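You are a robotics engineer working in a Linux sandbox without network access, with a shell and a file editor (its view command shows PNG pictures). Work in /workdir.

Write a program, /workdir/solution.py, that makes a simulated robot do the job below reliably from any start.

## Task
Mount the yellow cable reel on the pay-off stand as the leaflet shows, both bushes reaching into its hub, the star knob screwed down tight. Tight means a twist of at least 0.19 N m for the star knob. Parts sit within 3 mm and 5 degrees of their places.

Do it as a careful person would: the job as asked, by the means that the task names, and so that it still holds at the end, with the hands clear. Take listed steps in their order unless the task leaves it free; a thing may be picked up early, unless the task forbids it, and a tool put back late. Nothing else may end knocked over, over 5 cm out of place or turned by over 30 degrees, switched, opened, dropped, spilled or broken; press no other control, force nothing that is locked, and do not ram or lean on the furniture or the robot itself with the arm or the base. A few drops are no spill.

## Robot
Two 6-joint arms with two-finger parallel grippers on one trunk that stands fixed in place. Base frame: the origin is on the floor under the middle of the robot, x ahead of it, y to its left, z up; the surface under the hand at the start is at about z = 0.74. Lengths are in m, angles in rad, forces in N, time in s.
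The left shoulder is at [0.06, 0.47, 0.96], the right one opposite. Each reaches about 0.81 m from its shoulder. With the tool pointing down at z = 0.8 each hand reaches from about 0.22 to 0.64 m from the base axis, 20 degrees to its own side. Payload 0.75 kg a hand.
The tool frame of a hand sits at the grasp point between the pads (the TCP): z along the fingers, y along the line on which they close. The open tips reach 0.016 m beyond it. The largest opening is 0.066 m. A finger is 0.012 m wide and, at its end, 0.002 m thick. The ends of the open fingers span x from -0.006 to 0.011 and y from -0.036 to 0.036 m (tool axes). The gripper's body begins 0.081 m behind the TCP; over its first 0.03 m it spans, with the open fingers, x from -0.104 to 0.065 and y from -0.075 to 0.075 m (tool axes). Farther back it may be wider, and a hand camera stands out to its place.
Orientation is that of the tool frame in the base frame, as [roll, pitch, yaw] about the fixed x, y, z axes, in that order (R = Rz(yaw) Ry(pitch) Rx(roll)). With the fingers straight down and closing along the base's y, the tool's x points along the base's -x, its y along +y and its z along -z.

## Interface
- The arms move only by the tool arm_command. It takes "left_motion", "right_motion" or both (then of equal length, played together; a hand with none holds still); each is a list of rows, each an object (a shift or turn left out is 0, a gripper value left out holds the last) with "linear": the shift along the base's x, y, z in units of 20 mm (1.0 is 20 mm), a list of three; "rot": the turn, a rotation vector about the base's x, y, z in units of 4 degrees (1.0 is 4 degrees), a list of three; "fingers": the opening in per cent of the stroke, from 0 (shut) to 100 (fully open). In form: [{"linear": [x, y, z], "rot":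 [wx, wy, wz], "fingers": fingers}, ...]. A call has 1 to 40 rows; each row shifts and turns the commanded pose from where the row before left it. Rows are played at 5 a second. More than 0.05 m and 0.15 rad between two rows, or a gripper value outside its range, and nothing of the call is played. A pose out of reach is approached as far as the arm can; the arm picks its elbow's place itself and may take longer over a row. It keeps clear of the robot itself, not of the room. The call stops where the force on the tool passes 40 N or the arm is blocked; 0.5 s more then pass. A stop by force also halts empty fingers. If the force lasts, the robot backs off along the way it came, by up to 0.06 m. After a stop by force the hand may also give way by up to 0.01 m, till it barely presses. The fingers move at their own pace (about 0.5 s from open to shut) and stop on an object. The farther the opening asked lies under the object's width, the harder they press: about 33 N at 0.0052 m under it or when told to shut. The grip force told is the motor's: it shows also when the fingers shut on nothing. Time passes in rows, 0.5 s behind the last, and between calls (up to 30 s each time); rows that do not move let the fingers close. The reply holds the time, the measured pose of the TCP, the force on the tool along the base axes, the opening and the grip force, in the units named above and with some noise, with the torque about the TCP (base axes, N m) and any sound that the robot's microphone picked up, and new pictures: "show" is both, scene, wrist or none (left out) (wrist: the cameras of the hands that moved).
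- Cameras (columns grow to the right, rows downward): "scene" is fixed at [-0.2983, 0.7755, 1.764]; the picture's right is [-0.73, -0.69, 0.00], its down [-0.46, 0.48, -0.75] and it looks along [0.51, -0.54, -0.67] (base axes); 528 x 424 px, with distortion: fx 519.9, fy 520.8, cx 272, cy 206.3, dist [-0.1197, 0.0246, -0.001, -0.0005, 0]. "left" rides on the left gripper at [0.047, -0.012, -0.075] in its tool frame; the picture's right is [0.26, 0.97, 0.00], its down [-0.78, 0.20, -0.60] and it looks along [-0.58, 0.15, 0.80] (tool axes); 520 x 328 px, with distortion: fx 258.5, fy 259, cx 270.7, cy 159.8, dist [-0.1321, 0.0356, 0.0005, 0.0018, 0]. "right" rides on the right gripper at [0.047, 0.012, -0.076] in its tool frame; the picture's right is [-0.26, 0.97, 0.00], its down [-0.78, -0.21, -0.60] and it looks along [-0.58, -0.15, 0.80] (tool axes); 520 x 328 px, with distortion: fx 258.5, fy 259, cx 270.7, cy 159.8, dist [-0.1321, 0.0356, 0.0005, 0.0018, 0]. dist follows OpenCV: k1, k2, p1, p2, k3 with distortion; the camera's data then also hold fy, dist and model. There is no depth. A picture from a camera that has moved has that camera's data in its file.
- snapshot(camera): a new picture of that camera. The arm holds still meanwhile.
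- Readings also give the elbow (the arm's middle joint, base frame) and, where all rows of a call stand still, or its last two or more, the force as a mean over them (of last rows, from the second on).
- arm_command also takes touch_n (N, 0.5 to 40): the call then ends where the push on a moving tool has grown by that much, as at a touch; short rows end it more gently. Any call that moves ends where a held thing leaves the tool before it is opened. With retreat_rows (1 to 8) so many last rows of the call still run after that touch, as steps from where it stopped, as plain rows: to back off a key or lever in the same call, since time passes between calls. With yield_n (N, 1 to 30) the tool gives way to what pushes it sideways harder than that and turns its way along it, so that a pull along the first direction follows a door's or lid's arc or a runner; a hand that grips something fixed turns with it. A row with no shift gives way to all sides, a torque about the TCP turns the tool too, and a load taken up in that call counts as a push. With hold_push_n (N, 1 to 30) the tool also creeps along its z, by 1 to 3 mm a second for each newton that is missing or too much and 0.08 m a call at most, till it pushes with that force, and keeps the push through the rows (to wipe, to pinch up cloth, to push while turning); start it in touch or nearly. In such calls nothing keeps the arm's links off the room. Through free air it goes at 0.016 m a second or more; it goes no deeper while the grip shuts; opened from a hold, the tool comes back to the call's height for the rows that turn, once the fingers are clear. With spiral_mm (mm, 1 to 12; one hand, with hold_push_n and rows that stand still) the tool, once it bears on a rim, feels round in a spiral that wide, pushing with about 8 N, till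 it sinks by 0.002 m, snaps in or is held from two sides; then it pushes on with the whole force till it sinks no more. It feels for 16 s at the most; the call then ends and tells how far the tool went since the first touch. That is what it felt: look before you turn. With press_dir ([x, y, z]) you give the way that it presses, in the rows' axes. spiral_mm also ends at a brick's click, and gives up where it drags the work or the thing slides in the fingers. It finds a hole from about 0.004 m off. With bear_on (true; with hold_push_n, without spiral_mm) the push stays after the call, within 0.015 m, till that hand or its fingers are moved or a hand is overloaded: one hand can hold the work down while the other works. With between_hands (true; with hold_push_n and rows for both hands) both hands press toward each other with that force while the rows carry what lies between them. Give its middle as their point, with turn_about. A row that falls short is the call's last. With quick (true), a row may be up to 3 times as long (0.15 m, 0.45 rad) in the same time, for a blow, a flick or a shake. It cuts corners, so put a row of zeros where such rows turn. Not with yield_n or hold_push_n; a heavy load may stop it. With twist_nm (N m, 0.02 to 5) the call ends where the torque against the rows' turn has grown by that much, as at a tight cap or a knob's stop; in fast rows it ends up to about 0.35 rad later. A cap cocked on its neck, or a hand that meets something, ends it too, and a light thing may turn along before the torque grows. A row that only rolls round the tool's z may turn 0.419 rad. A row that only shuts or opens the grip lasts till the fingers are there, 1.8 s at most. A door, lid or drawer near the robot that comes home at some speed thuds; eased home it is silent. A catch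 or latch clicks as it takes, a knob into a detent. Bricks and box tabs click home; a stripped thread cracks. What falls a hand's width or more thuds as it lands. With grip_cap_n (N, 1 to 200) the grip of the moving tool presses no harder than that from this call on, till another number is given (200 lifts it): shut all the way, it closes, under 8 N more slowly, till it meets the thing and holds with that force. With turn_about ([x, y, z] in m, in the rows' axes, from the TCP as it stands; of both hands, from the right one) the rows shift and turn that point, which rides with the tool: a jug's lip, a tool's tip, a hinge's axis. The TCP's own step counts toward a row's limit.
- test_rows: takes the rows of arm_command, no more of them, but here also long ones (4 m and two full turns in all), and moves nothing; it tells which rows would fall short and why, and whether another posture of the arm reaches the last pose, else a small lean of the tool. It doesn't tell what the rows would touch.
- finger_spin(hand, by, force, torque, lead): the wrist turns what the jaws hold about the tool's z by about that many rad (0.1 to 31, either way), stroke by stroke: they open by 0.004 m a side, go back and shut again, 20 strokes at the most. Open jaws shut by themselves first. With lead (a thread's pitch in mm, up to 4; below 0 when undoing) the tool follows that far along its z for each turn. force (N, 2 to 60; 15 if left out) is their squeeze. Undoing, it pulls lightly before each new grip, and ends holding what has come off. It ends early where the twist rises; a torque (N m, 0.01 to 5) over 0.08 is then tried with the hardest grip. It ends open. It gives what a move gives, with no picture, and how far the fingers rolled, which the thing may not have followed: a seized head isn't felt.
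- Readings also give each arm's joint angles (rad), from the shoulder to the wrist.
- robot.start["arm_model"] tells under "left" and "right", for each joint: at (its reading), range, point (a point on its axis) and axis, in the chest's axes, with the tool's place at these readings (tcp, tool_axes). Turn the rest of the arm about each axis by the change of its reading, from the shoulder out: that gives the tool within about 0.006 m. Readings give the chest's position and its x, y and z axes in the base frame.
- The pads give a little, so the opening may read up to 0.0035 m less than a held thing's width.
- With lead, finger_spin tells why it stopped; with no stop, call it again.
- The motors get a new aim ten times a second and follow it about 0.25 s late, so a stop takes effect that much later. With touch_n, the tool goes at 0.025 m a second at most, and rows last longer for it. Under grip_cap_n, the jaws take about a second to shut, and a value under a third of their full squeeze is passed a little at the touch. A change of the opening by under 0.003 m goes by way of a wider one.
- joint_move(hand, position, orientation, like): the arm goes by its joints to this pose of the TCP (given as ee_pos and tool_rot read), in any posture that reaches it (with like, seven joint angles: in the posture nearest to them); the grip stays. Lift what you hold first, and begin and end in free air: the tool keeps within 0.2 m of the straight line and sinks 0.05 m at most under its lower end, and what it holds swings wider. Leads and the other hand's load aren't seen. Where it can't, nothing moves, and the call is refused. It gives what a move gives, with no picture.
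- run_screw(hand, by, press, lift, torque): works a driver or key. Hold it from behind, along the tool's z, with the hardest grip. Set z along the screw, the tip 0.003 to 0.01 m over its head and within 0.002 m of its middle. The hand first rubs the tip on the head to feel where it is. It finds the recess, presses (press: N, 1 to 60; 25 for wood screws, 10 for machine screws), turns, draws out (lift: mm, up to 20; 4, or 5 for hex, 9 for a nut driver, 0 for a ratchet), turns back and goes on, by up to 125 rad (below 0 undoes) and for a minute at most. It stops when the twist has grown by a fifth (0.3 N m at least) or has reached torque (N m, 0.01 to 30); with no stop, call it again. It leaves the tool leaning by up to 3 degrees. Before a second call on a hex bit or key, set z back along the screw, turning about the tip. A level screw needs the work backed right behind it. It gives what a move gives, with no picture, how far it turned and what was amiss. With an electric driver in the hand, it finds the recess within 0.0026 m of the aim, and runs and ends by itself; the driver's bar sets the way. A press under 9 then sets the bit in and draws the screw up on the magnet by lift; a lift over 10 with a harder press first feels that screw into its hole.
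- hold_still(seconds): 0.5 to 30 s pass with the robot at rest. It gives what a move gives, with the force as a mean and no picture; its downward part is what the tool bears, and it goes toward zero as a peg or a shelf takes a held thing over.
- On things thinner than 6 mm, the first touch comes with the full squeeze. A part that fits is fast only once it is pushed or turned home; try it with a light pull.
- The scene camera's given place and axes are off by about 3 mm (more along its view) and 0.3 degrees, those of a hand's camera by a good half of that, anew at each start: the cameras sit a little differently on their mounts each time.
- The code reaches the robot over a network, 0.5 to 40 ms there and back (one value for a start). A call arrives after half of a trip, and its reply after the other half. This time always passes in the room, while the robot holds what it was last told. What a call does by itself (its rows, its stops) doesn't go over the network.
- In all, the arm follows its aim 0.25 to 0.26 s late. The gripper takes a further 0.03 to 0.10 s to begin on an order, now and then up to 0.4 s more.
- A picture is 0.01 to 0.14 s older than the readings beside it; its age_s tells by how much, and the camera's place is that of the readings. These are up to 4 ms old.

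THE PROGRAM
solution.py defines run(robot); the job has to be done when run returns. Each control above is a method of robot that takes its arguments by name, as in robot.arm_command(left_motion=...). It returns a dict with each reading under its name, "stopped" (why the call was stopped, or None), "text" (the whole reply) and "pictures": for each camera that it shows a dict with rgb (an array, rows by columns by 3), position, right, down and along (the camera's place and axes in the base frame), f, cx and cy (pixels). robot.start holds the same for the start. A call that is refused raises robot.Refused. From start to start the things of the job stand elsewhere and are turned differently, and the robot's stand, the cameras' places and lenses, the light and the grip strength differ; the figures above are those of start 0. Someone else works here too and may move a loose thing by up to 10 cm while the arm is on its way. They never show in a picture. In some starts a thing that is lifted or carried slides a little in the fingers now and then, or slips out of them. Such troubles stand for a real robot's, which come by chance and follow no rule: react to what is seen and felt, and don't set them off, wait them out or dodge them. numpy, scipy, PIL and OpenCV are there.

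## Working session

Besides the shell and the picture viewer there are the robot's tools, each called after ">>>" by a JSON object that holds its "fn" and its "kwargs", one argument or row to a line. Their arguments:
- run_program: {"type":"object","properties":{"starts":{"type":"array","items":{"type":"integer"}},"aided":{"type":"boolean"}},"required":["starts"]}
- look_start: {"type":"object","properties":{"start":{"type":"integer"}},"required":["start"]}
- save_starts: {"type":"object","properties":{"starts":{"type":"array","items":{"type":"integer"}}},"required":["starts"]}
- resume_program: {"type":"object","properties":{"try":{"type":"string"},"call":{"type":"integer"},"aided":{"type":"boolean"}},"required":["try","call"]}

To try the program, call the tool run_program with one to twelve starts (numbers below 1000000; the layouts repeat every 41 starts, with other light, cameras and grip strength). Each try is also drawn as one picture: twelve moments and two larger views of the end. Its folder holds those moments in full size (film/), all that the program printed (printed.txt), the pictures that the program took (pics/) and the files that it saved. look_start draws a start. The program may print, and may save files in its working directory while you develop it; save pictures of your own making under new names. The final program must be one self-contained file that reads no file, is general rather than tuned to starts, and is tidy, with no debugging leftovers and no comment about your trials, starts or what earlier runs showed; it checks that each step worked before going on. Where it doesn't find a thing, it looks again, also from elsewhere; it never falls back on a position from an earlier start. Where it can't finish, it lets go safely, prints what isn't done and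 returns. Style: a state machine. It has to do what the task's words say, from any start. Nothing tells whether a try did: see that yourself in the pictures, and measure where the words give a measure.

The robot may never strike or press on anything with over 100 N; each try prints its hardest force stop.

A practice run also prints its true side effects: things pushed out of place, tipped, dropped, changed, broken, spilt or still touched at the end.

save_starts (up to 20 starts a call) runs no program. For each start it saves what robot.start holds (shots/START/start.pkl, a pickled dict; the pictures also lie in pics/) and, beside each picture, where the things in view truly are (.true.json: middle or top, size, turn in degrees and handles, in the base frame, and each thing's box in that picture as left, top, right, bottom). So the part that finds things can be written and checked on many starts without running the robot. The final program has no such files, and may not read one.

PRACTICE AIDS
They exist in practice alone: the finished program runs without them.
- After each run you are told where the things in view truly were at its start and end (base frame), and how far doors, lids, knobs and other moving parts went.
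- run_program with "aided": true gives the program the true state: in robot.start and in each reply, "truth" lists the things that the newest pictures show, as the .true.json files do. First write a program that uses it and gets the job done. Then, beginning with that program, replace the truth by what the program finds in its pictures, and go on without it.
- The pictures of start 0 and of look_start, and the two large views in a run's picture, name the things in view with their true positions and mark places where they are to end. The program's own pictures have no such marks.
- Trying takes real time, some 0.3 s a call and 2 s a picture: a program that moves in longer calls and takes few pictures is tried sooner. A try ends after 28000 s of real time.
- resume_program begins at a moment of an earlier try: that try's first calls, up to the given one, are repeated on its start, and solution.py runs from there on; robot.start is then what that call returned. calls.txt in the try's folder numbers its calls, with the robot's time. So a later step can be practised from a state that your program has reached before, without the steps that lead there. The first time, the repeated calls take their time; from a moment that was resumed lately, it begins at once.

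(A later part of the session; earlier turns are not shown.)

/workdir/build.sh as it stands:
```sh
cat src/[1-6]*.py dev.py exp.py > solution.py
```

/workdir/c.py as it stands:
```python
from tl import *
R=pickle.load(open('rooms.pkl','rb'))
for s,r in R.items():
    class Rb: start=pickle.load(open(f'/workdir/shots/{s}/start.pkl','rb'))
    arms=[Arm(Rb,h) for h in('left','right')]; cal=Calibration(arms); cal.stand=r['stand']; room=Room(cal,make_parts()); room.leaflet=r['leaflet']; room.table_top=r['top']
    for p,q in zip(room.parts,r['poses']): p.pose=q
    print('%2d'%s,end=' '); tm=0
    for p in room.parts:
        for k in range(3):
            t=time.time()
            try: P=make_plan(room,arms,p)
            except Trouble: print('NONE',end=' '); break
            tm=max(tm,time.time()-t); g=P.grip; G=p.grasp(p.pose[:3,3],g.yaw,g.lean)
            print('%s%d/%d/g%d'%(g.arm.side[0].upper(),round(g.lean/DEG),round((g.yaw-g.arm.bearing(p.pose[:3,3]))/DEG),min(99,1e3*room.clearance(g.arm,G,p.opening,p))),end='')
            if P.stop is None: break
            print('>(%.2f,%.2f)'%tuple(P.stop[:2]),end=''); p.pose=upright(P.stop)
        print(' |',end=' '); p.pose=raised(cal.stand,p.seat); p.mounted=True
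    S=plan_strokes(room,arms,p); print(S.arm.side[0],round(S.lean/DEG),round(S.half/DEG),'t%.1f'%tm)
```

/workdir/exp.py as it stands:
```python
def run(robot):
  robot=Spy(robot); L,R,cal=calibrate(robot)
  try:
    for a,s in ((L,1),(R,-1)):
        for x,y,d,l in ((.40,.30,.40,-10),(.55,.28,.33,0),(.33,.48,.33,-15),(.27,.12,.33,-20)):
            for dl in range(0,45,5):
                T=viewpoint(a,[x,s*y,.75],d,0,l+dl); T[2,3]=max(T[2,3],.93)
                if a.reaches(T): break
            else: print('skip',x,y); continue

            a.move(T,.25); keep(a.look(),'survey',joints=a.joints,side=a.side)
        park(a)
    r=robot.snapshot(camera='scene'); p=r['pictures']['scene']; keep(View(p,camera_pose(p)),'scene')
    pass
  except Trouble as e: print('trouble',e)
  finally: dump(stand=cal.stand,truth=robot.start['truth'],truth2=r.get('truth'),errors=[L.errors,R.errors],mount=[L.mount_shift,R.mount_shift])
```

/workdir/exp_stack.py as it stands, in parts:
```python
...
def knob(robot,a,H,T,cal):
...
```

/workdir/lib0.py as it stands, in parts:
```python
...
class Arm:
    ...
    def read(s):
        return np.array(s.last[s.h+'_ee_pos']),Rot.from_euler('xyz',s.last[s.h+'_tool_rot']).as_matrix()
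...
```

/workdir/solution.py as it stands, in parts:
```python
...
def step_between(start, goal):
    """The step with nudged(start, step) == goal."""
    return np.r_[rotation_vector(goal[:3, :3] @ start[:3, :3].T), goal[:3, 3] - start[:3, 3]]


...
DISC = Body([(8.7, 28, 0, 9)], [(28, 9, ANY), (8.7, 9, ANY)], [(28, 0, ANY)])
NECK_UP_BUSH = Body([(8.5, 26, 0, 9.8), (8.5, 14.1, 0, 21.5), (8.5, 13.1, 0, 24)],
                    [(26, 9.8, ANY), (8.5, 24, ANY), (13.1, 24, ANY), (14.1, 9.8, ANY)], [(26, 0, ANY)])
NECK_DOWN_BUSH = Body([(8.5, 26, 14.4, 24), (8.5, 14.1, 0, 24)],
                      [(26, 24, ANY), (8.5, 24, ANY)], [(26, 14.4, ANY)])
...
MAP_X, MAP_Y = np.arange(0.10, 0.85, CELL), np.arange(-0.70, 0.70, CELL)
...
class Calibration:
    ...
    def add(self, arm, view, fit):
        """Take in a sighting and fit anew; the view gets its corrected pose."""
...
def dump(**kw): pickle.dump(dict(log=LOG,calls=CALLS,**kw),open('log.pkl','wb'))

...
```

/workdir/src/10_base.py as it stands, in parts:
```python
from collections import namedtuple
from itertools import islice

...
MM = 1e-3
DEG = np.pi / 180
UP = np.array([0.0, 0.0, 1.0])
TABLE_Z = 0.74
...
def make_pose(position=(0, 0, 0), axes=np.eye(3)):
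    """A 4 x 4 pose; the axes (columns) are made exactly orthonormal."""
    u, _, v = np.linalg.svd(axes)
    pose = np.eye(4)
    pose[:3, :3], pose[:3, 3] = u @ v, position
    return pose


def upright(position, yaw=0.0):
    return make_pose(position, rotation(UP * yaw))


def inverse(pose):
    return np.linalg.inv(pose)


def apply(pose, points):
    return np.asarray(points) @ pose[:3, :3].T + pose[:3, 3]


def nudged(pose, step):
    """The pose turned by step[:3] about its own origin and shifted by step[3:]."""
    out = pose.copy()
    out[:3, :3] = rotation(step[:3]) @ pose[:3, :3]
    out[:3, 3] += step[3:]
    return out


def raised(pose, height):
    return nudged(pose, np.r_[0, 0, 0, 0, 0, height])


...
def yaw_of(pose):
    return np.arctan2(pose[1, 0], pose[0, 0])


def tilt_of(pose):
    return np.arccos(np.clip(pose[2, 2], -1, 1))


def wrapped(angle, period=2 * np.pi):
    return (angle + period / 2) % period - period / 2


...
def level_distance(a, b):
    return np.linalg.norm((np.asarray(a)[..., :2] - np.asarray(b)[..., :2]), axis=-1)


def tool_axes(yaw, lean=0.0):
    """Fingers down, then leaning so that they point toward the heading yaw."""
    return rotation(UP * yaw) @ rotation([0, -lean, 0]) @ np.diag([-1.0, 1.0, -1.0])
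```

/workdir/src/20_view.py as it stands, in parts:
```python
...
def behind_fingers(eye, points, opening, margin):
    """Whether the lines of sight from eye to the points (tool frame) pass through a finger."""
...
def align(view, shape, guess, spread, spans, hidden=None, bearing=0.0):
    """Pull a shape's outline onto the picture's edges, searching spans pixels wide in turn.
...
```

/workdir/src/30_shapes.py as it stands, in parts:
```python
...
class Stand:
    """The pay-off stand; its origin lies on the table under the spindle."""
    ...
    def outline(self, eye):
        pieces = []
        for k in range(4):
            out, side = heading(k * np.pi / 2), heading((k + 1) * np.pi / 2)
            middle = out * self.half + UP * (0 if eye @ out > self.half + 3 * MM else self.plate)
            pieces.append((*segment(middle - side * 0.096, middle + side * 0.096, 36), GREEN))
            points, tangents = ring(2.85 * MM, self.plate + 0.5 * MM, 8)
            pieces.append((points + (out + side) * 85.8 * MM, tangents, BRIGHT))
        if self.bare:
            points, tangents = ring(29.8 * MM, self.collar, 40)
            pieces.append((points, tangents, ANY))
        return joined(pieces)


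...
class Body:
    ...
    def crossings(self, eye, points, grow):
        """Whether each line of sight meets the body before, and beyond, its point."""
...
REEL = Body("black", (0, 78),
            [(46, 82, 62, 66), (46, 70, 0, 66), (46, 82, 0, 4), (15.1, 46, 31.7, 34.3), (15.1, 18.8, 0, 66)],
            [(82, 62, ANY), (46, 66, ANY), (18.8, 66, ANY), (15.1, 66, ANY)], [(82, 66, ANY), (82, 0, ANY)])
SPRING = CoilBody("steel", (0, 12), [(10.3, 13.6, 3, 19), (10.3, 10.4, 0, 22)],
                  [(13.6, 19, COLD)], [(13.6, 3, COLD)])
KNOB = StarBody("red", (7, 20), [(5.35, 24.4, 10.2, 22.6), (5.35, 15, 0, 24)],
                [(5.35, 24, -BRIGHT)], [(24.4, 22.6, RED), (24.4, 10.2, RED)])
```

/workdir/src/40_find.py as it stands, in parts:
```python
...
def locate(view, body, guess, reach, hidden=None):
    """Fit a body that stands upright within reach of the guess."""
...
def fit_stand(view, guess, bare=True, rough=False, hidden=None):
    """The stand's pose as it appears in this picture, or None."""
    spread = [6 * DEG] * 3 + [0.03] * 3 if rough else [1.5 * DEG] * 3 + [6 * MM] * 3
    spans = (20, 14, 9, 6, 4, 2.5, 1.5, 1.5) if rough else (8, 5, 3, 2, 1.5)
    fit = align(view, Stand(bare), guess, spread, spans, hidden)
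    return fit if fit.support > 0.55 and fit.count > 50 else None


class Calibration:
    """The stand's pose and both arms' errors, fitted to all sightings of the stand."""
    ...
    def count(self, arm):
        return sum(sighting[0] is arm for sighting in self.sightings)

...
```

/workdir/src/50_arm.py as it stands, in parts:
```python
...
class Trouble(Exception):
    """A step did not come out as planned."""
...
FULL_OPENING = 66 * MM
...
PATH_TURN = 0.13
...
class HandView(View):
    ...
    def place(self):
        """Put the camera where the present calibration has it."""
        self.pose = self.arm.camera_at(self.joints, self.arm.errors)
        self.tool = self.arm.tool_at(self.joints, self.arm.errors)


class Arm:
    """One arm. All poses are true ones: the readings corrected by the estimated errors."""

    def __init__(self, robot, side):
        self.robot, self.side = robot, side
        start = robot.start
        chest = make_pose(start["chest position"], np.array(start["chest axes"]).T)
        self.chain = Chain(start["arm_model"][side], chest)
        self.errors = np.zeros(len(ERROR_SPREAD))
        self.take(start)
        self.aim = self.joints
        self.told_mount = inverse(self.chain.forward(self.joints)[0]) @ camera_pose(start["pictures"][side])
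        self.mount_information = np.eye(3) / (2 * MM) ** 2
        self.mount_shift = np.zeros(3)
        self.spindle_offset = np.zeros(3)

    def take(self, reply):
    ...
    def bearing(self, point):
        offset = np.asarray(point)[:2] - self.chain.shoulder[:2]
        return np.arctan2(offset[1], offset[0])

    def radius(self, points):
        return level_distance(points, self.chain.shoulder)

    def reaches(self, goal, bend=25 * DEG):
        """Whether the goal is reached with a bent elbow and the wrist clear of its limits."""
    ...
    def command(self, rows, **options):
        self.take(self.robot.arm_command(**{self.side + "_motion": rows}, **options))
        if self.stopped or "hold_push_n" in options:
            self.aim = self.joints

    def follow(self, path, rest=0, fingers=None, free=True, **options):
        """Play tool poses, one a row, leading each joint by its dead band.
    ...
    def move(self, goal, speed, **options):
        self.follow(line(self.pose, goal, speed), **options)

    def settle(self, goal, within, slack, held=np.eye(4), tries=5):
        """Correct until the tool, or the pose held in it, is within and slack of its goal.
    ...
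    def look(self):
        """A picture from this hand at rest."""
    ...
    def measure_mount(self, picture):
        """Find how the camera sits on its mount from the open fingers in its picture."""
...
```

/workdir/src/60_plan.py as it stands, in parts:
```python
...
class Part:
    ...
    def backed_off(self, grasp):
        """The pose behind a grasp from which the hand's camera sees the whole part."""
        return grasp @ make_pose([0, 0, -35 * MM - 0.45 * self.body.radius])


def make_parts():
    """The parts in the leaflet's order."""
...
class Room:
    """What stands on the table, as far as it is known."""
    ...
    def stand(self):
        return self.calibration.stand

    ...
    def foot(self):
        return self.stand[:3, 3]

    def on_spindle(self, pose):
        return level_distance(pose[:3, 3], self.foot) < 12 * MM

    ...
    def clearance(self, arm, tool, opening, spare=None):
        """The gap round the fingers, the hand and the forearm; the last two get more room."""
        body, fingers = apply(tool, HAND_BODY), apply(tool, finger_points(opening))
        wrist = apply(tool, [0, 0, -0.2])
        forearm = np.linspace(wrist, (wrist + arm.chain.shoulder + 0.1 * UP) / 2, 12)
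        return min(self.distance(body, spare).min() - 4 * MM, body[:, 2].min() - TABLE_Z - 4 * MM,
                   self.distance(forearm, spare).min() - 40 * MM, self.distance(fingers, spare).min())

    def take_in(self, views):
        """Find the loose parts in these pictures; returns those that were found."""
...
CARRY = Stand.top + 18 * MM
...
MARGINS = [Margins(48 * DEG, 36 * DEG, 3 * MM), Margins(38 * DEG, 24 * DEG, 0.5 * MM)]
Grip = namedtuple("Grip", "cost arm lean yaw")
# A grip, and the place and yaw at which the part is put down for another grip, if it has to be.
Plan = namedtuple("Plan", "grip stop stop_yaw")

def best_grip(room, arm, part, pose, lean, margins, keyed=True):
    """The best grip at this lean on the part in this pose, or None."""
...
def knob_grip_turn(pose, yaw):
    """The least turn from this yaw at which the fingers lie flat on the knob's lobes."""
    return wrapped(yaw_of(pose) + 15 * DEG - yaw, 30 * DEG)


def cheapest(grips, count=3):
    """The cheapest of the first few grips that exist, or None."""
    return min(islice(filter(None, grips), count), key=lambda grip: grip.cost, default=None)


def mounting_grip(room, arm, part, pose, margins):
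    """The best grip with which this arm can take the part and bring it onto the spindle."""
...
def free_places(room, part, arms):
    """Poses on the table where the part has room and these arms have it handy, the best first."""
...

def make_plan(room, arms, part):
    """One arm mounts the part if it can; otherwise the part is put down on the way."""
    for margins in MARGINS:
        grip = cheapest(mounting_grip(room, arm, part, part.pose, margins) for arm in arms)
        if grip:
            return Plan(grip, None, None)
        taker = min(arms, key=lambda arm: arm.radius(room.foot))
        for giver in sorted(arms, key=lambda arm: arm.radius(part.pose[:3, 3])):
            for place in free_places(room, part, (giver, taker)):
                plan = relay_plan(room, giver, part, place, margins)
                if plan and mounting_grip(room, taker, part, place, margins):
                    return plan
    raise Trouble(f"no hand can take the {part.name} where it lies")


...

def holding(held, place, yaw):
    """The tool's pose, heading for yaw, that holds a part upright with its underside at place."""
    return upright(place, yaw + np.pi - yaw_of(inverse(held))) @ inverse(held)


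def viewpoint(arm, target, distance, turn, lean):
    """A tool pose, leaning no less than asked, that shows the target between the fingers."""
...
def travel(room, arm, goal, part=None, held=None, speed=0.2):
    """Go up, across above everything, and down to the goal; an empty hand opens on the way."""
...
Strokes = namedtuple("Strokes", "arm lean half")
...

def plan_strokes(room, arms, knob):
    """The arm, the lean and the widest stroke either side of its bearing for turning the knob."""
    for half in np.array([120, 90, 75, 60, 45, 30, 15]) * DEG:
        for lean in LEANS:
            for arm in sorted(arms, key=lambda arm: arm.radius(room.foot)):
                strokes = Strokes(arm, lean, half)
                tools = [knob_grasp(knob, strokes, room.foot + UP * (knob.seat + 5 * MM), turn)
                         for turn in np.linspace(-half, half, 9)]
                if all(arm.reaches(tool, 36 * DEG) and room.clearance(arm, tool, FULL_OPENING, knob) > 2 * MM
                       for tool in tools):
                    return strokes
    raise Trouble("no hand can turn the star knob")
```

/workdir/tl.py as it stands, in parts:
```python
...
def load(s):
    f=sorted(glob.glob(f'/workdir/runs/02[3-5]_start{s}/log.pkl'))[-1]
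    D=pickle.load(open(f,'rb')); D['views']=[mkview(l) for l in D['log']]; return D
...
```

```bash
cd /workdir; python3 - <<'EOF'
s=open('src/60_plan.py').read()
s=s.replace('''# A grip, and the place and yaw at which the part is put down for another grip, if it has to be.
Plan = namedtuple("Plan", "grip stop stop_yaw")''','''# A part, its grip and, if it has to be put down for another grip, the place and yaw for that.
Plan = namedtuple("Plan", "part grip stop stop_yaw")''')
i=s.index('def make_plan'); j=s.index('def holding')
s=s[:i]+'''def direct_plan(room, arms, part, margins):
    """The plan by which one arm takes the part and mounts it, or None."""
    grip = cheapest(mounting_grip(room, arm, part, part.pose, margins) for arm in arms)
    return grip and Plan(part, grip, None, None)


def relay_plan(room, arms, part, margins):
    """The plan by which the part is first put down where it can be taken better, or None."""
    taker = min(arms, key=lambda arm: arm.radius(room.foot))
    for giver in sorted(arms, key=lambda arm: arm.radius(part.pose[:3, 3])):
        takes = list(filter(None, (best_grip(room, giver, part, part.pose, lean, margins) for lean in LEANS)))
        for place in free_places(room, part, (giver, taker)) if takes else ():
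            for take in sorted(takes, key=lambda grip: grip.cost):
                put = best_grip(room, giver, part, place, take.lean, margins, keyed=False)
                if put and mounting_grip(room, taker, part, place, margins):
                    return Plan(part, take, place[:3, 3], put.yaw)
                if put:
                    break
    return None


def shut_in(room, arms, reel):
    """The loose parts that no hand could take with ease once the reel is on the stand."""
    now, reel.pose = reel.pose, raised(room.stand, reel.seat)
    parts = [part for part in room.parts if not part.mounted and part is not reel and part.pose is not None
             and not any(best_grip(room, arm, part, part.pose, lean, MARGINS[0]) for lean in LEANS for arm in arms)]
    reel.pose = now
    return parts


def make_plan(room, arms, part):
    """How to go on with the part that is next; a part that it would shut in is moved first."""
    early = shut_in(room, arms, part) if part.body is REEL and not room.on_spindle(part.pose) else []
    tries = [(relay_plan, other, margins) for other in early for margins in MARGINS]
    tries += [(kind, part, margins) for margins in MARGINS for kind in (direct_plan, relay_plan)]
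    for kind, subject, margins in tries:
        plan = kind(room, arms, subject, margins)
        if plan:
            return plan
    raise Trouble(f"no hand can take the {part.name} where it lies")


'''+s[j:]
i=s.index('def plan_strokes')
s=s[:i]+'''def plan_strokes(room, arms, knob):
    """The arm, its lean and its stroke to either side for turning the knob: wide and upright."""
    options = [Strokes(arm, lean, half * DEG) for arm in sorted(arms, key=lambda arm: arm.radius(room.foot))
               for lean in LEANS for half in (120, 90, 75, 60, 45, 30)]
    for strokes in sorted(options, key=lambda strokes: 240 * DEG / strokes.half + strokes.lean / (10 * DEG)):
        tools = [knob_grasp(knob, strokes, room.foot + UP * (knob.seat + 5 * MM), turn)
                 for turn in np.linspace(-strokes.half, strokes.half, 9)]
        if all(strokes.arm.reaches(tool, 36 * DEG) and room.clearance(strokes.arm, tool, FULL_OPENING, knob) > 2 * MM
               for tool in tools):
            return strokes
    raise Trouble("no hand can turn the star knob")
'''
open('src/60_plan.py','w').write(s)
s=open('c.py').read()
s=s.replace("        for k in range(3):\n","        main=p\n        for k in range(4):\n").replace("make_plan(room,arms,p)","make_plan(room,arms,main); p=P.part").replace("print('%s%d/","print(('' if p is main else p.name)+'%s%d/").replace("for s,r in R.items():","for s,r in [(s,R[s]) for s in (map(int,sys.argv[1:]) if sys.argv[1:] else R)]:")
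open('c.py','w').write(s)
EOF
cat > src/70_job.py <<'EOF'


# ---------------------------------------------------------------- the job

# Where a hand looks for the stand: x, and y toward its own side.
STAND_SEARCH = [(0.44, 0.0), (0.40, 0.15), (0.55, -0.08), (0.32, -0.08), (0.55, 0.2)]
# Distance, turn and lean of the pictures of the stand that calibrate an arm.
STAND_VIEWS = [(0.30, -35, 0), (0.30, 35, 0), (0.30, 0, -20), (0.27, 0, 25), (0.24, 0, 0)]
# Rounds of pictures of the table: x, y toward the hand's own side, distance, turn and lean.
TABLE_VIEWS = [[(0.27, 0.12, 0.33, 0, -20), (0.55, 0.28, 0.33, 0, 0), (0.40, 0.32, 0.40, 0, -10)],
               [(0.33, 0.48, 0.33, 0, -15), (0.55, 0.50, 0.35, 0, 0), (0.60, 0.12, 0.35, 0, 0),
                (0.42, 0.0, 0.38, 0, -5), (0.25, 0.0, 0.33, 0, -15), (0.36, 0.22, 0.30, 40, -10)]]
HOVER = Stand.top + 6 * MM
REEL_RELEASE = 57 * MM
KNOB_SUNK = Stand.top - 1.5 * MM
# The twist at which the knob is left, as the motors read it with their own friction.
TIGHT_TWIST = 0.6
MOST_TROUBLES = 14


class Job:
    """The state machine: each state is a method that returns the next state, or None at the end.

    calibrate -> survey -> choose -> approach -> pick -> carry -> thread -> check -> choose ...
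    A part that is put down on the way goes pick -> put_down -> choose. The knob goes
    carry -> start_knob -> screw <-> tighten -> inspect. A trouble leads to recover.
    """

    def __init__(self, robot):
        self.robot = robot
        self.arms = [Arm(robot, "left"), Arm(robot, "right")]
        self.room = Room(Calibration(self.arms), make_parts())
        self.knob = self.room.parts[-1]
        self.arm, self.plan, self.held, self.strokes = self.arms[0], None, None, None
        self.views, self.troubles, self.picks, self.turned = [], 0, 0, 0.0

    def run(self, state):
        while state is not None:
            try:
                state = state()
            except (Trouble, self.robot.Refused) as trouble:
                print(f"Trouble: {trouble}.")
                self.troubles += 1
                state = self.recover if self.troubles <= MOST_TROUBLES else self.give_up

    @property
    def next_part(self):
        return next(part for part in self.room.parts if not part.mounted)

    @property
    def part(self):
        return self.plan.part if self.plan else self.next_part

    @property
    def watcher(self):
        return self.arms[self.arm is self.arms[0]]

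    # ------------------------------------------------------------ looking

    def park(self, arm):
        travel(self.room, arm, make_pose([0.30, arm.chain.shoulder[1], 1.0], tool_axes(0.0)), speed=0.24)

    def look_at(self, arm, target, distance, turn, lean):
        """A picture of the target, or None if the hand cannot get there."""
        goal = viewpoint(arm, np.asarray(target), distance, turn * DEG, lean * DEG)
        if goal is None:
            return None
        travel(self.room, arm, goal, speed=0.24)
        return arm.look()

    def look_in_hand(self):
        """Find how the held part sits between the fingers."""
        view, body = self.arm.look(), self.part.body
        self.check_hold()
        spread = [4 * DEG, 4 * DEG, 0.1 if body.symmetry else 1e-4] + [3 * MM] * 3
        fit = align(view, body, self.arm.pose @ self.held, spread, (8, 5, 3, 2, 1.5, 1.5))
        if fit.support < 0.7:
            wide = align(view, body, self.arm.pose @ self.held, 2 * np.array(spread), (22, 14, 8, 5, 3, 2, 1.5))
            fit = max(fit, wide, key=lambda fit: fit.count)
        if fit.support > 0.5:
            self.held = inverse(self.arm.pose) @ fit.pose

    def holds(self):
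        return self.held is not None and abs(self.arm.opening - self.part.width) < 5 * MM

    def check_hold(self):
        if not self.holds():
            raise Trouble(f"the {self.part.name} is not in the fingers")

    def watch(self, poses=()):
        """A picture of the spindle from the free hand, placed by the stand as it shows there.

        Returns it with the test for what the working hand and the parts in these poses hide.
        """
        def hidden(points, parts=()):
            to_tool = inverse(self.arm.pose)
            covered = behind_fingers(apply(to_tool, view.eye), apply(to_tool, points), self.arm.opening, 2 * MM)
            for body, pose in parts:
                covered |= body.crossings(apply(inverse(pose), view.eye), apply(inverse(pose), points), 3 * MM)[0]
            return covered

        stack = [(part.body, part.pose) for part in self.room.parts if part.mounted] + list(poses)
        for distance, turn in ((0.34, 0), (0.38, 15), (0.38, -15)):
            view = self.look_at(self.watcher, self.room.foot + 0.05 * UP, distance, turn, 22)
            fit = view and fit_stand(view, self.room.stand, bare=False, hidden=lambda points: hidden(points, stack))
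            if fit:
                view.shift(self.room.stand @ inverse(fit.pose))
                return view, hidden
        raise Trouble("the stand does not show")

    def find_on_spindle(self, part):
        """The pose of a part that sits on the spindle, at its seat or higher up, or None."""
        view, hidden = self.watch([(part.body, raised(self.room.stand, part.seat))])
        play = 3 * MM if part.body is REEL else 0.7 * MM
        best = None
        for height in np.arange(part.seat, Stand.top, 4 * MM):
            guess = raised(self.room.stand, height)
            if part.body.symmetry:
                guess = search(view, part.body, guess, 1 * MM, hidden)
            spread = [3 * DEG, 3 * DEG, 0.1 if part.body.symmetry else 1e-4, play, play, 2.5 * MM]
            fit = align(view, part.body, guess, spread, (4, 3, 2, 1.5, 1.5), hidden)
            if fit.support > 0.5 and (best is None or fit.count > best.count):
                best = fit
            if fit.support > 0.7:
                break
        return best and best.pose

    # ------------------------------------------------------------ over the spindle

    def over_spindle(self, height, turn=0.0):
        """The tool's pose that holds the part on the spindle's axis with its underside at this height."""
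        place = self.room.foot + UP * height - self.arm.spindle_offset
        return holding(self.held, place, self.arm.bearing(self.room.foot) + turn)

    def held_pose(self):
        return nudged(self.arm.pose @ self.held, np.r_[0, 0, 0, self.arm.spindle_offset])

    def held_height(self):
        return self.held_pose()[2, 3] - TABLE_Z

    def centre(self, height, within):
        """Bring the held part onto the spindle's axis while the other hand watches from the side."""
        arm, body = self.arm, self.part.body
        across = 3 * MM if body is REEL else 0.7 * MM
        spread = [2 * DEG, 2 * DEG, 0.05 if body.symmetry else 1e-4, 3 * MM, across, 3 * MM]
        for _ in range(4):
            arm.settle(self.over_spindle(height), 0.6 * within, 2 * MM, self.held)
            self.check_hold()
            if body is SPRING:
                return
            view, hidden = self.watch([(body, self.held_pose())])
            fit = align(view, body, self.held_pose(), spread, (7, 5, 3, 2, 1.5, 1.5), hidden,
                        arm.bearing(self.room.foot))
            if fit.support < 0.45:
                return
            arm.spindle_offset = fit.position - (arm.pose @ self.held)[:3, 3]
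            if level_distance(fit.position, self.room.foot) < within:
                return

    def lower_to(self, height):
        self.arm.move(self.over_spindle(height), 0.035, rest=1)
        self.check_hold()
        if self.held_height() > height + 5 * MM:
            raise Trouble(f"the {self.part.name} is caught on the spindle")

    def release_height(self):
        """The lowest height on the spindle at which the hand has room to let the part go."""
        for height in np.arange(self.part.seat + 2 * MM, Stand.top - 25 * MM, 2 * MM):
            tool = self.over_spindle(height)
            gap = self.room.clearance(self.arm, tool, self.part.opening, self.part)
            if gap > 3 * MM and self.arm.reaches(tool):
                break
        return height

    def let_go(self):
        """Open the fingers and lift the hand clear."""
        self.arm.grip(max(self.part.opening, self.arm.opening))
        self.held = None
        self.arm.move(raised(self.arm.pose, max(TABLE_Z + CARRY + 25 * MM - self.arm.pose[2, 3], 0.03)), 0.1)

    # ------------------------------------------------------------ states

    def calibrate(self):
        """Find the stand, and each arm's errors from several pictures of it."""
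        calibration = self.room.calibration = Calibration(self.arms)
        self.views = []
        self.park(self.arms[1])
        for arm in self.arms:
            for x, y in STAND_SEARCH:
                view = self.look_at(arm, [x, y * np.sign(arm.chain.shoulder[1]), TABLE_Z + 0.02], 0.36, 0, 10)
                guess = view and Map([view]).stand()
                fit = guess is not None and fit_stand(view, guess, rough=True)
                if fit:
                    break
            else:
                raise Trouble(f"the {arm.side} hand does not find the stand")
            calibration.add(view, fit)
            self.views.append(view)
            for distance, turn, lean in STAND_VIEWS:
                view = self.look_at(arm, self.room.foot + 0.02 * UP, distance, turn, lean)
                fit = view and fit_stand(view, self.room.stand, rough=calibration.count(arm) < 2)
                if fit:
                    calibration.add(view, fit)
                    self.views.append(view)
            if calibration.count(arm) < 4:
                raise Trouble(f"the {arm.side} hand sees too little of the stand")
            self.views += self.look_round(arm, TABLE_VIEWS[0])
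        return self.survey

    def look_round(self, arm, places):
        """Pictures of the table on this arm's side; the arm ends parked."""
        side = np.sign(arm.chain.shoulder[1])
        views = [self.look_at(arm, [x, y * side, TABLE_Z], distance, turn * side, lean)
                 for x, y, distance, turn, lean in places]
        self.park(arm)
        return list(filter(None, views))

    def survey(self):
        """Find the leaflet and the parts, with more pictures if one is missing."""
        if len(self.room.take_in(self.views)) < len(self.room.parts):
            for arm in self.arms:
                self.views += self.look_round(arm, TABLE_VIEWS[1])
            self.room.take_in(self.views)
        self.views = []
        return self.choose

    def search(self):
        """Look for a part that is not where it was: round the hand first, then all over the table."""
        part, arm = self.part, self.arm
        near = [*arm.pose[:2, 3], TABLE_Z]
        part.pose = None
        self.park(self.watcher)
        views = list(filter(None, [self.look_at(arm, near, 0.38, turn, -5) for turn in (-35, 35)]))
        if views and part in self.room.take_in(views):
            return self.choose
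        for places in TABLE_VIEWS:
            views += self.look_round(arm, places) + self.look_round(self.watcher, places)
            if part in self.room.take_in(views):
                return self.choose
        print(f"The {part.name} is nowhere to be seen in a pose in which it can be taken.")
        return self.give_up

    def choose(self):
        """Plan the way of the next part."""
        self.plan = None
        if self.part.pose is None:
            return self.search
        self.picks += 1
        if self.picks > 40:
            return self.give_up
        self.plan = make_plan(self.room, self.arms, self.part)
        self.arm = self.plan.grip.arm
        return self.approach

    def approach(self):
        """Look at the part from close by."""
        part, grip = self.part, self.plan.grip
        self.park(self.watcher)
        travel(self.room, self.arm, part.backed_off(part.grasp(part.pose[:3, 3], grip.yaw, grip.lean)))
        fit = locate(self.arm.look(), part.body, part.pose, 22 * MM)
        if fit.support < 0.5:
            raise Trouble(f"the {part.name} is not where it was")
        shift = level_distance(fit.position, part.pose[:3, 3])
        part.pose = upright(fit.position, yaw_of(fit.pose))
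        return self.pick if shift < 6 * MM else self.choose

    def pick(self):
        """Grip the part and lift it a little."""
        part, arm, (_, _, lean, yaw) = self.part, self.arm, self.plan.grip
        if part is self.knob:
            yaw += knob_grip_turn(part.pose, yaw)
        grasp = part.grasp(part.pose[:3, 3], yaw, lean)
        arm.move(raised(grasp, 28 * MM), 0.08, fingers=part.opening)
        arm.settle(raised(grasp, 28 * MM), 1 * MM, 3 * MM)
        arm.move(grasp, 0.04, rest=1)
        if arm.pose[2, 3] > grasp[2, 3] + 6 * MM:
            raise Trouble(f"the fingers do not get down to the {part.name}")
        arm.settle(grasp, 1 * MM, 1 * MM, tries=2)
        arm.grip(0.0, grip_cap_n=200)
        self.held = inverse(arm.pose) @ part.pose
        self.check_hold()
        part.pose = None
        arm.move(raised(arm.pose, 30 * MM), 0.06)
        self.look_in_hand()
        return self.carry if self.plan.stop is None else self.put_down

    def put_down(self):
        """Set the part on the table for the next grip."""
        part, arm = self.part, self.arm

        def above(height):
            return holding(self.held, self.plan.stop + UP * height, self.plan.stop_yaw)

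        travel(self.room, arm, above(30 * MM), part, self.held)
        self.look_in_hand()
        arm.move(above(8 * MM), 0.04)
        arm.settle(above(8 * MM), 3 * MM, 2 * MM, self.held, tries=2)
        arm.move(above(0.0), 0.015, rest=1, free=False)
        self.check_hold()
        place = arm.pose @ self.held
        part.pose = upright([*place[:2, 3], TABLE_Z], yaw_of(place))
        self.let_go()
        return self.choose

    def carry(self):
        """Bring the part over the spindle."""
        travel(self.room, self.arm, self.over_spindle(CARRY), self.part, self.held)
        if self.part.body is not SPRING:
            self.look_in_hand()
        self.arm.move(self.over_spindle(HOVER + 3 * MM), 0.04)
        return self.start_knob if self.part is self.knob else self.thread

    def thread(self):
        """Lower the part down the spindle and let it go at or just over its seat."""
        if self.part.body is REEL:
            self.arm.settle(self.over_spindle(HOVER), 1.5 * MM, 3 * MM, self.held)
            self.lower_to(REEL_RELEASE + 5 * MM)
            self.centre(REEL_RELEASE, 0.8 * MM)
        else:
            self.centre(HOVER, 1.2 * MM)
            self.lower_to(137 * MM)
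            self.arm.settle(self.over_spindle(137 * MM), 0.8 * MM, 3 * MM, self.held, tries=3)
            self.lower_to(120 * MM)
            self.lower_to(self.release_height())
        self.let_go()
        return self.check

    def check(self):
        """See whether the part sits in its seat; one that is stuck higher up is taken again."""
        part = self.part
        part.pose = raised(self.room.stand, part.seat) if part.body is SPRING else self.find_on_spindle(part)
        if part.pose is None:
            print(f"The {part.name} is not on the spindle.")
            return self.search
        height = part.pose[2, 3] - TABLE_Z
        if part is self.knob:
            return self.screw if height < KNOB_SUNK else self.choose
        part.mounted = height < part.seat + 2.5 * MM and tilt_of(part.pose) < 4 * DEG
        print(f"The {part.name} is {'mounted' if part.mounted else 'stuck above its seat'}.")
        if part.mounted:
            part.pose = raised(self.room.stand, part.seat)
        return self.choose

    def start_knob(self):
        """Feel the knob onto the stud and give it the first part of a turn."""
        arm = self.arm
        for _ in range(6):
            self.centre(HOVER - 2 * MM, 0.9 * MM)
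            arm.command([{}] * 5, hold_push_n=6, spiral_mm=4, press_dir=[0, 0, -1])
            self.check_hold()
            if self.held_height() < KNOB_SUNK - 0.5 * MM:
                break
            arm.move(raised(arm.pose, HOVER + 3 * MM - self.held_height()), 0.03, rest=1)
            self.look_in_hand()
        else:
            raise Trouble("the star knob does not go onto its stud")
        self.park(self.watcher)
        height = self.held_height() - 2 * MM
        path = [self.over_spindle(height, -turn * DEG) for turn in range(5, 91, 5)]
        arm.follow(list(takewhile(arm.reaches, path)), rest=1, free=False)
        self.let_go()
        return self.check

    def stroke(self, last, **options):
        """Turn the hand round the knob's axis from where it is to this turn."""
        first = self.hand_turn()
        turns = np.linspace(first, last, int(abs(last - first) / PATH_TURN) + 2)[1:]
        self.arm.follow([self.knob_grasp(turn) for turn in turns], **options)

    def knob_grasp(self, turn):
        return knob_grasp(self.knob, self.strokes, self.knob.pose[:3, 3], turn)

    def hand_turn(self):
        return wrapped(yaw_of(self.arm.pose) + np.pi - self.arm.bearing(self.knob.pose[:3, 3]))

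    def look_at_knob(self):
        """With the open fingers round the knob, find its place and its lobes as this hand sees them."""
        fit = locate(self.arm.look(), KNOB, self.knob.pose, 5 * MM)
        if fit.support < 0.5:
            raise Trouble("the star knob does not show between the fingers")
        self.knob.pose = upright(fit.position, yaw_of(fit.pose))

    def screw(self):
        """Turn the knob down stroke by stroke, with a light grip, until its twist rises."""
        self.strokes = plan_strokes(self.room, self.arms, self.knob)
        arm, _, half = self.strokes
        self.arm = arm
        self.park(self.watcher)
        travel(self.room, arm, raised(self.knob_grasp(0.0), 25 * MM))
        self.look_at_knob()
        arm.move(self.knob_grasp(0.0), 0.05)
        turned = 0.0
        while turned < 8 * 2 * np.pi:
            self.stroke(half)
            arm.settle(self.knob_grasp(half), 1.2 * MM, 2.5 * MM, tries=2)
            self.stroke(-half, fingers=0.0, free=False, twist_nm=0.2, grip_cap_n=15)
            gripped, ended, turn = abs(arm.opening - self.knob.width) < 6 * MM, arm.stopped, half - self.hand_turn()
            arm.grip(self.knob.opening)
            if not gripped:
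                raise Trouble("the star knob is not between the fingers")
            turned += turn
            self.knob.pose[2, 3] = max(self.knob.pose[2, 3] - 1.5 * MM * turn / (2 * np.pi), TABLE_Z + self.knob.seat)
            if ended:
                return self.tighten
        raise Trouble("the star knob turns without getting tight")

    def tighten(self):
        """With the hardest grip, turn the knob on in small steps until it is tight."""
        arm, half = self.arm, min(self.strokes.half, 60 * DEG)
        self.stroke(half - 15 * DEG)
        self.look_at_knob()
        first = half - 15 * DEG + knob_grip_turn(self.knob.pose, yaw_of(arm.pose) + np.pi)
        self.stroke(first)
        arm.settle(self.knob_grasp(first), 1 * MM, 2 * MM, tries=3)
        arm.grip(0.0, grip_cap_n=200)
        for turn in np.arange(first, -half, -4 * DEG)[1:]:
            arm.follow([self.knob_grasp(turn)], rest=1, free=False)
            if arm.torque[2] > TIGHT_TWIST or arm.stopped:
                break
        twist = arm.torque[2]
        self.let_go()
        self.picks += 1
        if twist > TIGHT_TWIST:
            print(f"The star knob is turned down with a twist of {twist:.2f} N m.")
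            return self.inspect
        return self.screw if self.picks <= 40 else self.give_up

    def inspect(self):
        """See that the tight knob is right down, and clear the hands."""
        pose = self.find_on_spindle(self.knob)
        if pose is None or pose[2, 3] > TABLE_Z + self.knob.seat + 2.5 * MM:
            raise Trouble("the star knob is not down in its place")
        self.knob.mounted = True
        for arm in self.arms:
            self.park(arm)
        print("The reel is mounted and the star knob is tight.")
        return None

    def recover(self):
        """After a trouble, go on with a part that is still held, or else look for it."""
        if self.room.table_top is None:
            return self.calibrate
        self.arm.command([{}])
        if self.holds():
            return self.carry if self.plan.stop is None else self.put_down
        at_spindle = level_distance(self.arm.pose[:3, 3], self.room.foot) < 40 * MM
        self.let_go()
        return self.check if at_spindle else self.search

    def give_up(self):
        """Set down what is held, clear the hands and tell what is left to do."""
        steps = [self.set_aside] + [partial(self.park, arm) for arm in (self.arm, self.watcher)]
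        for step in steps:
            try:
                step()
            except (Trouble, self.robot.Refused) as trouble:
                print(f"Trouble: {trouble}.")
        left = [part.name for part in self.room.parts if not part.mounted]
        print("Not done: " + (", ".join(left) or "clearing the hands") + ".")
        return None

    def set_aside(self):
        """Leave a held part on the spindle if it is threaded, or else on the table."""
        if self.holds() and not (self.room.on_spindle(self.held_pose()) and self.held_height() < KNOB_SUNK):
            place = next(iter(free_places(self.room, self.part, [self.arm])), None)
            if place is None:
                raise Trouble(f"there is no room to put the {self.part.name} down")
            self.plan = self.plan._replace(stop=place[:3, 3], stop_yaw=self.arm.bearing(place[:3, 3]))
            self.put_down()
        elif self.held is not None:
            self.let_go()


def run(robot):
    job = Job(robot)
    job.run(job.calibrate)
EOF
python3 - <<'EOF'
s=open('/workdir/src/10_base.py').read()
s=s.replace("from itertools import islice","from functools import partial\nfrom itertools import islice, takewhile")
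open('/workdir/src/10_base.py','w').write(s)
s=open('/workdir/src/50_arm.py').read()
s=s.replace('''self.arm.errors)


class Arm:''','''self.arm.errors)

    def shift(self, correction):
        self.pose, self.tool = correction @ self.pose, correction @ self.tool


class Arm:''').replace('''        self.spindle_offset = np.zeros(3)
''','''        self.measure_mount(start["pictures"][side])
        # Where a part held over the spindle is seen to be, less where this arm has it.
        self.spindle_offset = np.zeros(3)
''')
open('/workdir/src/50_arm.py','w').write(s)
EOF
export MALLOC_TRIM_THRESHOLD_=1000000000 MALLOC_MMAP_THRESHOLD_=1000000000; time python3 c.py 2 3 9 16; sed -n '/def measure_mount/,$p' src/50_arm.py
```

```text
 2 R30/-30/g23 | R30/-40/g46 | L45/-40/g62 | R30/40/g16 | R30/-30/g30 | R30/-9/g43 | r 30 45 t1.5
 3 R30/-30/g36 | R30/-30/g34 | L10/0/g99>(0.38,0.12)R40/0/g67 | R30/30/g16 | R30/-50/g40 | R30/-28/g43 | r 30 45 t1.7
 9 R0/0/g56>(0.22,-0.00)L0/0/g35 | L20/0/g14 | star knobL15/17/g12>(0.50,0.38)L0/0/g85 | R45/40/g22 | R45/-30/g16 | L0/-3/g69 | l 0 120 t1.2
16 R10/-50/g18 | R10/20/g13 | L0/0/g99>(0.30,0.12)R30/0/g80 | R25/70/g6 | R10/0/g68 | R10/-14/g45 | r 0 120 t2.2
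    def measure_mount(self, picture):
        """Find how the camera sits on its mount from the open fingers in its picture."""
        view = View(picture, nudged(self.told_mount, np.r_[0, 0, 0, self.mount_shift]))
        known = np.trace(self.mount_information) > 1e8
        spans = (2.5, 1.5) if known else (16, 10, 6, 3, 1.5)
        fit = align(view, Fingers(self.opening), np.eye(4), [1e-6] * 3 + [3 * MM] * 3, spans)
        if fit.support > 0.6:
            self.mount_information += fit.information[3:, 3:]
            self.mount_shift -= np.linalg.solve(self.mount_information, fit.information[3:, 3:] @ fit.position)

real	0m18.291s
user	0m18.374s
sys	0m0.104s
```

```bash
cd /workdir; df -h . | tail -1; du -sh runs; mv dev.py dev_old.py; cat > dev.py <<'EOF'


# ================================================================ development harness
import pickle, sys, traceback, builtins, time
np.set_printoptions(linewidth=200,suppress=True)
LOG=[]; CHECK={}; DBG=open('dbg.txt','w')
def dbg(*a): builtins.print(*a,file=DBG,flush=True)
def print(*a): builtins.print(*a); dbg('PRINT',*a)
class Spy:
    def __init__(s,r): s.r=r; s.start=r.start; s.Refused=r.Refused; s.n=0; s.t=0; s.truth=[]; s.f=open('replies.txt','w')
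    def __getattr__(s,k):
        def call(**kw):
            x=getattr(s.r,k)(**kw); s.n+=1
            s.t=x.get('t',s.t)
            if x.get('pictures'): s.truth=x.get('truth',[])
            opts={a:(len(b) if 'motion' in a else b) for a,b in kw.items()}; side='left' if 'left_motion' in kw else 'right'
            s.f.write(f'--- {s.n} {k} {opts}\n'+' | '.join(l for l in x.get('text','').split('\n') if not l.startswith(('chest','truth','left' if side=='right' else 'right')) and 'elbow' not in l)[:900]+'\n'); s.f.flush()
            if x.get('stopped'): dbg('   [stop %d] %s'%(s.n,x['stopped']))
            extra={a:b for a,b in x.items() if not a.startswith(('left','right','chest','stop')) and a not in('t','stopped','text','pictures','truth','taken')}
            if extra: dbg('   [%d]'%s.n,extra)
            return x
        return call
NAMES={id(DISC):'disc',id(NECK_UP_BUSH):'lower',id(NECK_DOWN_BUSH):'upper',id(REEL):'reel',id(SPRING):'spring',id(KNOB):'knob'}
def true_of(n,near):
    c=[t for t in JOB.robot.truth if t['name'].split()[-1]==('bush' if n in('lower','upper') else n)]
    if not c: return ''
    t=min(c,key=lambda t:np.linalg.norm(np.array(t['centre'])-near)); return 'true %s t%s y%s'%(t['centre'],t['tilt'],t['yaw'])
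_align=align
def align(view,shape,guess,spread,spans,hidden=None,bearing=0.0):
    f=_align(view,shape,guess,spread,spans,hidden,bearing)
    who=sys._getframe(1).f_code.co_name; who2=sys._getframe(2).f_code.co_name
    if who in('locate','fit_stand'): who=who2
    if who not in('measure_mount','<listcomp>','confirm'):
        n=NAMES.get(id(shape),'stand'); e=step_between(guess,f.pose); S=JOB.room.stand
        rel=(f.position-(S[:3,3] if S is not None else 0))*1e3
        if who!='calibrate' and not(who=='find_on_spindle' and f.support<.4):
            dbg('    %d %s %s s%.2f n%d d%s r%s at%s tilt%.1f'%(JOB.robot.n,who,n,f.support,f.count,(e[3:]*1e3).round(1),np.degrees(e[:3]).round(1),rel.round(1),tilt_of(f.pose)/DEG),true_of(n,f.position) if n!='stand' else '')
        if hasattr(view,'entry'): view.entry['fits'].append(dict(who=who,n=n,guess=guess,pose=f.pose,support=f.support,cam=view.pose,tool=view.tool))
    return f
_look=Arm.look
def look(self):
    v=_look(self)
    v.entry=dict(call=JOB.robot.n,state=STATE[0],png=cv2.imencode('.png',v.rgb.astype(np.uint8))[1],focal=v.focal,centre=v.centre,dist=v.dist,pose=v.pose,tool=v.tool,opening=v.opening,side=self.side,joints=v.joints,fits=[],truth=JOB.robot.truth,other=[(a.pose,a.opening) for a in JOB.arms if a is not self][0]); LOG.append(v.entry); return v
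Arm.look=look
STATE=['']
def snapshot(j):
    ai=lambda a:j.arms.index(a); P=j.plan
    return dict(arms=[dict(errors=a.errors,mount_shift=a.mount_shift.copy(),mount_information=a.mount_information.copy(),aim=a.aim,spindle_offset=a.spindle_offset,told_mount=a.told_mount,chain=dict(a.chain.__dict__)) for a in j.arms],
        stand=j.room.stand,leaflet=j.room.leaflet,top=None if j.room.table_top is None else np.packbits(j.room.table_top),parts=[(None if p.pose is None else p.pose.copy(),p.mounted) for p in j.room.parts],arm=ai(j.arm),held=j.held,
        plan=P and (j.room.parts.index(P.part),P.grip.cost,ai(P.grip.arm),P.grip.lean,P.grip.yaw,P.stop,P.stop_yaw),strokes=j.strokes and (ai(j.strokes.arm),*j.strokes[1:]))
def restore(j,c):
    for a,d in zip(j.arms,c['arms']):
        d=dict(d); a.chain.__dict__.update(d.pop('chain')); a.__dict__.update(d)
    j.room.calibration.stand=c['stand']; j.room.leaflet=c['leaflet']; j.room.table_top=np.unpackbits(c['top']).reshape(len(MAP_X),-1)>0
    for p,(q,m) in zip(j.room.parts,c['parts']): p.pose,p.mounted=q,m
    j.arm=j.arms[c['arm']]; j.held=c['held']; P=c['plan']; S=c['strokes']
    j.plan=P and Plan(j.room.parts[P[0]],Grip(P[1],j.arms[P[2]],P[3],P[4]),P[5],P[6]); j.strokes=S and Strokes(j.arms[S[0]],*S[1:])
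def wrap(name):
    f=getattr(Job,name)
    def g(self,*a,**k):
        STATE[0]=name; CHECK[self.robot.n,name]=snapshot(self)
        dbg('%d t%.0f %s'%(self.robot.n,self.robot.t,name.upper()))
        r=f(self,*a,**k)
        if name=='choose' and self.plan:
            P=self.plan; dbg('    plan',P.part.name,P.grip.arm.side,'lean',round(P.grip.lean/DEG),'turn',round((P.grip.yaw-P.grip.arm.bearing(P.part.pose[:3,3]))/DEG),'cost %.1f'%P.grip.cost,'at',P.part.pose[:3,3].round(3),'stop',P.stop)
        if name=='survey': dbg('    stand',self.room.foot.round(4),[np.degrees(a.errors[:6]).round(1) for a in self.arms],[None if p.pose is None else p.pose[:2,3].round(3) for p in self.room.parts])
        return r
    setattr(Job,name,g)
for _n in 'calibrate survey search choose approach pick put_down carry thread check start_knob screw tighten inspect recover give_up'.split(): wrap(_n)
_command=Arm.command
def command(self,rows,**o):
    _command(self,rows,**o); j=JOB; fr=[sys._getframe(k).f_code.co_name for k in range(1,5)]
    if STATE[0] in('thread','start_knob','put_down') and self is j.arm and j.held is not None and ('lower_to' in fr or 'hold_push_n' in o or o=={} and fr[0]=='follow' and fr[1]=='start_knob'):
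        dbg('    %d held at'%j.robot.n,((j.held_pose()[:3,3]-j.room.foot)*1e3).round(1),'F',self.force,'off',(self.spindle_offset*1e3).round(1))
    if STATE[0]=='screw' and 'twist_nm' in o or STATE[0]=='tighten' and fr[1]=='tighten':
        dbg('    %d turn %d w%.1f F'%(j.robot.n,j.hand_turn()/DEG,self.opening*1e3),self.force,'M',self.torque)
    if STATE[0]=='pick' and 'grip_cap_n' in o:
        dbg('    %d grip w%.1f F'%(j.robot.n,self.opening*1e3),self.force)
Arm.command=command
def run(robot):
    global JOB
    spy=Spy(robot)
    if RESUME:
        path,s,n,name=RESUME; spy.start=pickle.load(open(f'/workdir/shots/{s%41}/start.pkl','rb')); spy.n=n
    JOB=Job.__new__(Job); JOB.robot=spy; JOB.room=Room(Calibration([]),[]); JOB.__init__(spy); state=JOB.calibrate
    if RESUME:
        restore(JOB,pickle.load(open(f'/workdir/runs/{path}/log.pkl','rb'))['check'][n,name]); state=getattr(JOB,name)
        r=robot.start if 'left_ee_pos' in robot.start else spy.hold_still(seconds=.5)
        for a in JOB.arms: a.take(r)
    try:
        JOB.run(state)
        dbg('end t%.0f'%spy.t,[(t['name'].split()[-1],t['centre'],t['tilt']) for t in spy.snapshot(camera='scene').get('truth',[])])
    finally: pickle.dump(dict(log=LOG,check=CHECK),open('log.pkl','wb'))
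EOF
echo 'RESUME=None' > exp.py; echo 'cat src/[1-7]*.py dev.py exp.py > solution.py' > build.sh; sh build.sh; python3 -m pyflakes solution.py 2>&1 | head; python3 -c "
import runpy,pickle,os
os.chdir('/tmp'); m=runpy.run_path('/workdir/solution.py')"
```

```text
/dev/vda        252G  2.1G   80G   3% /
639M	runs
python3.13: No module named pyflakes
```

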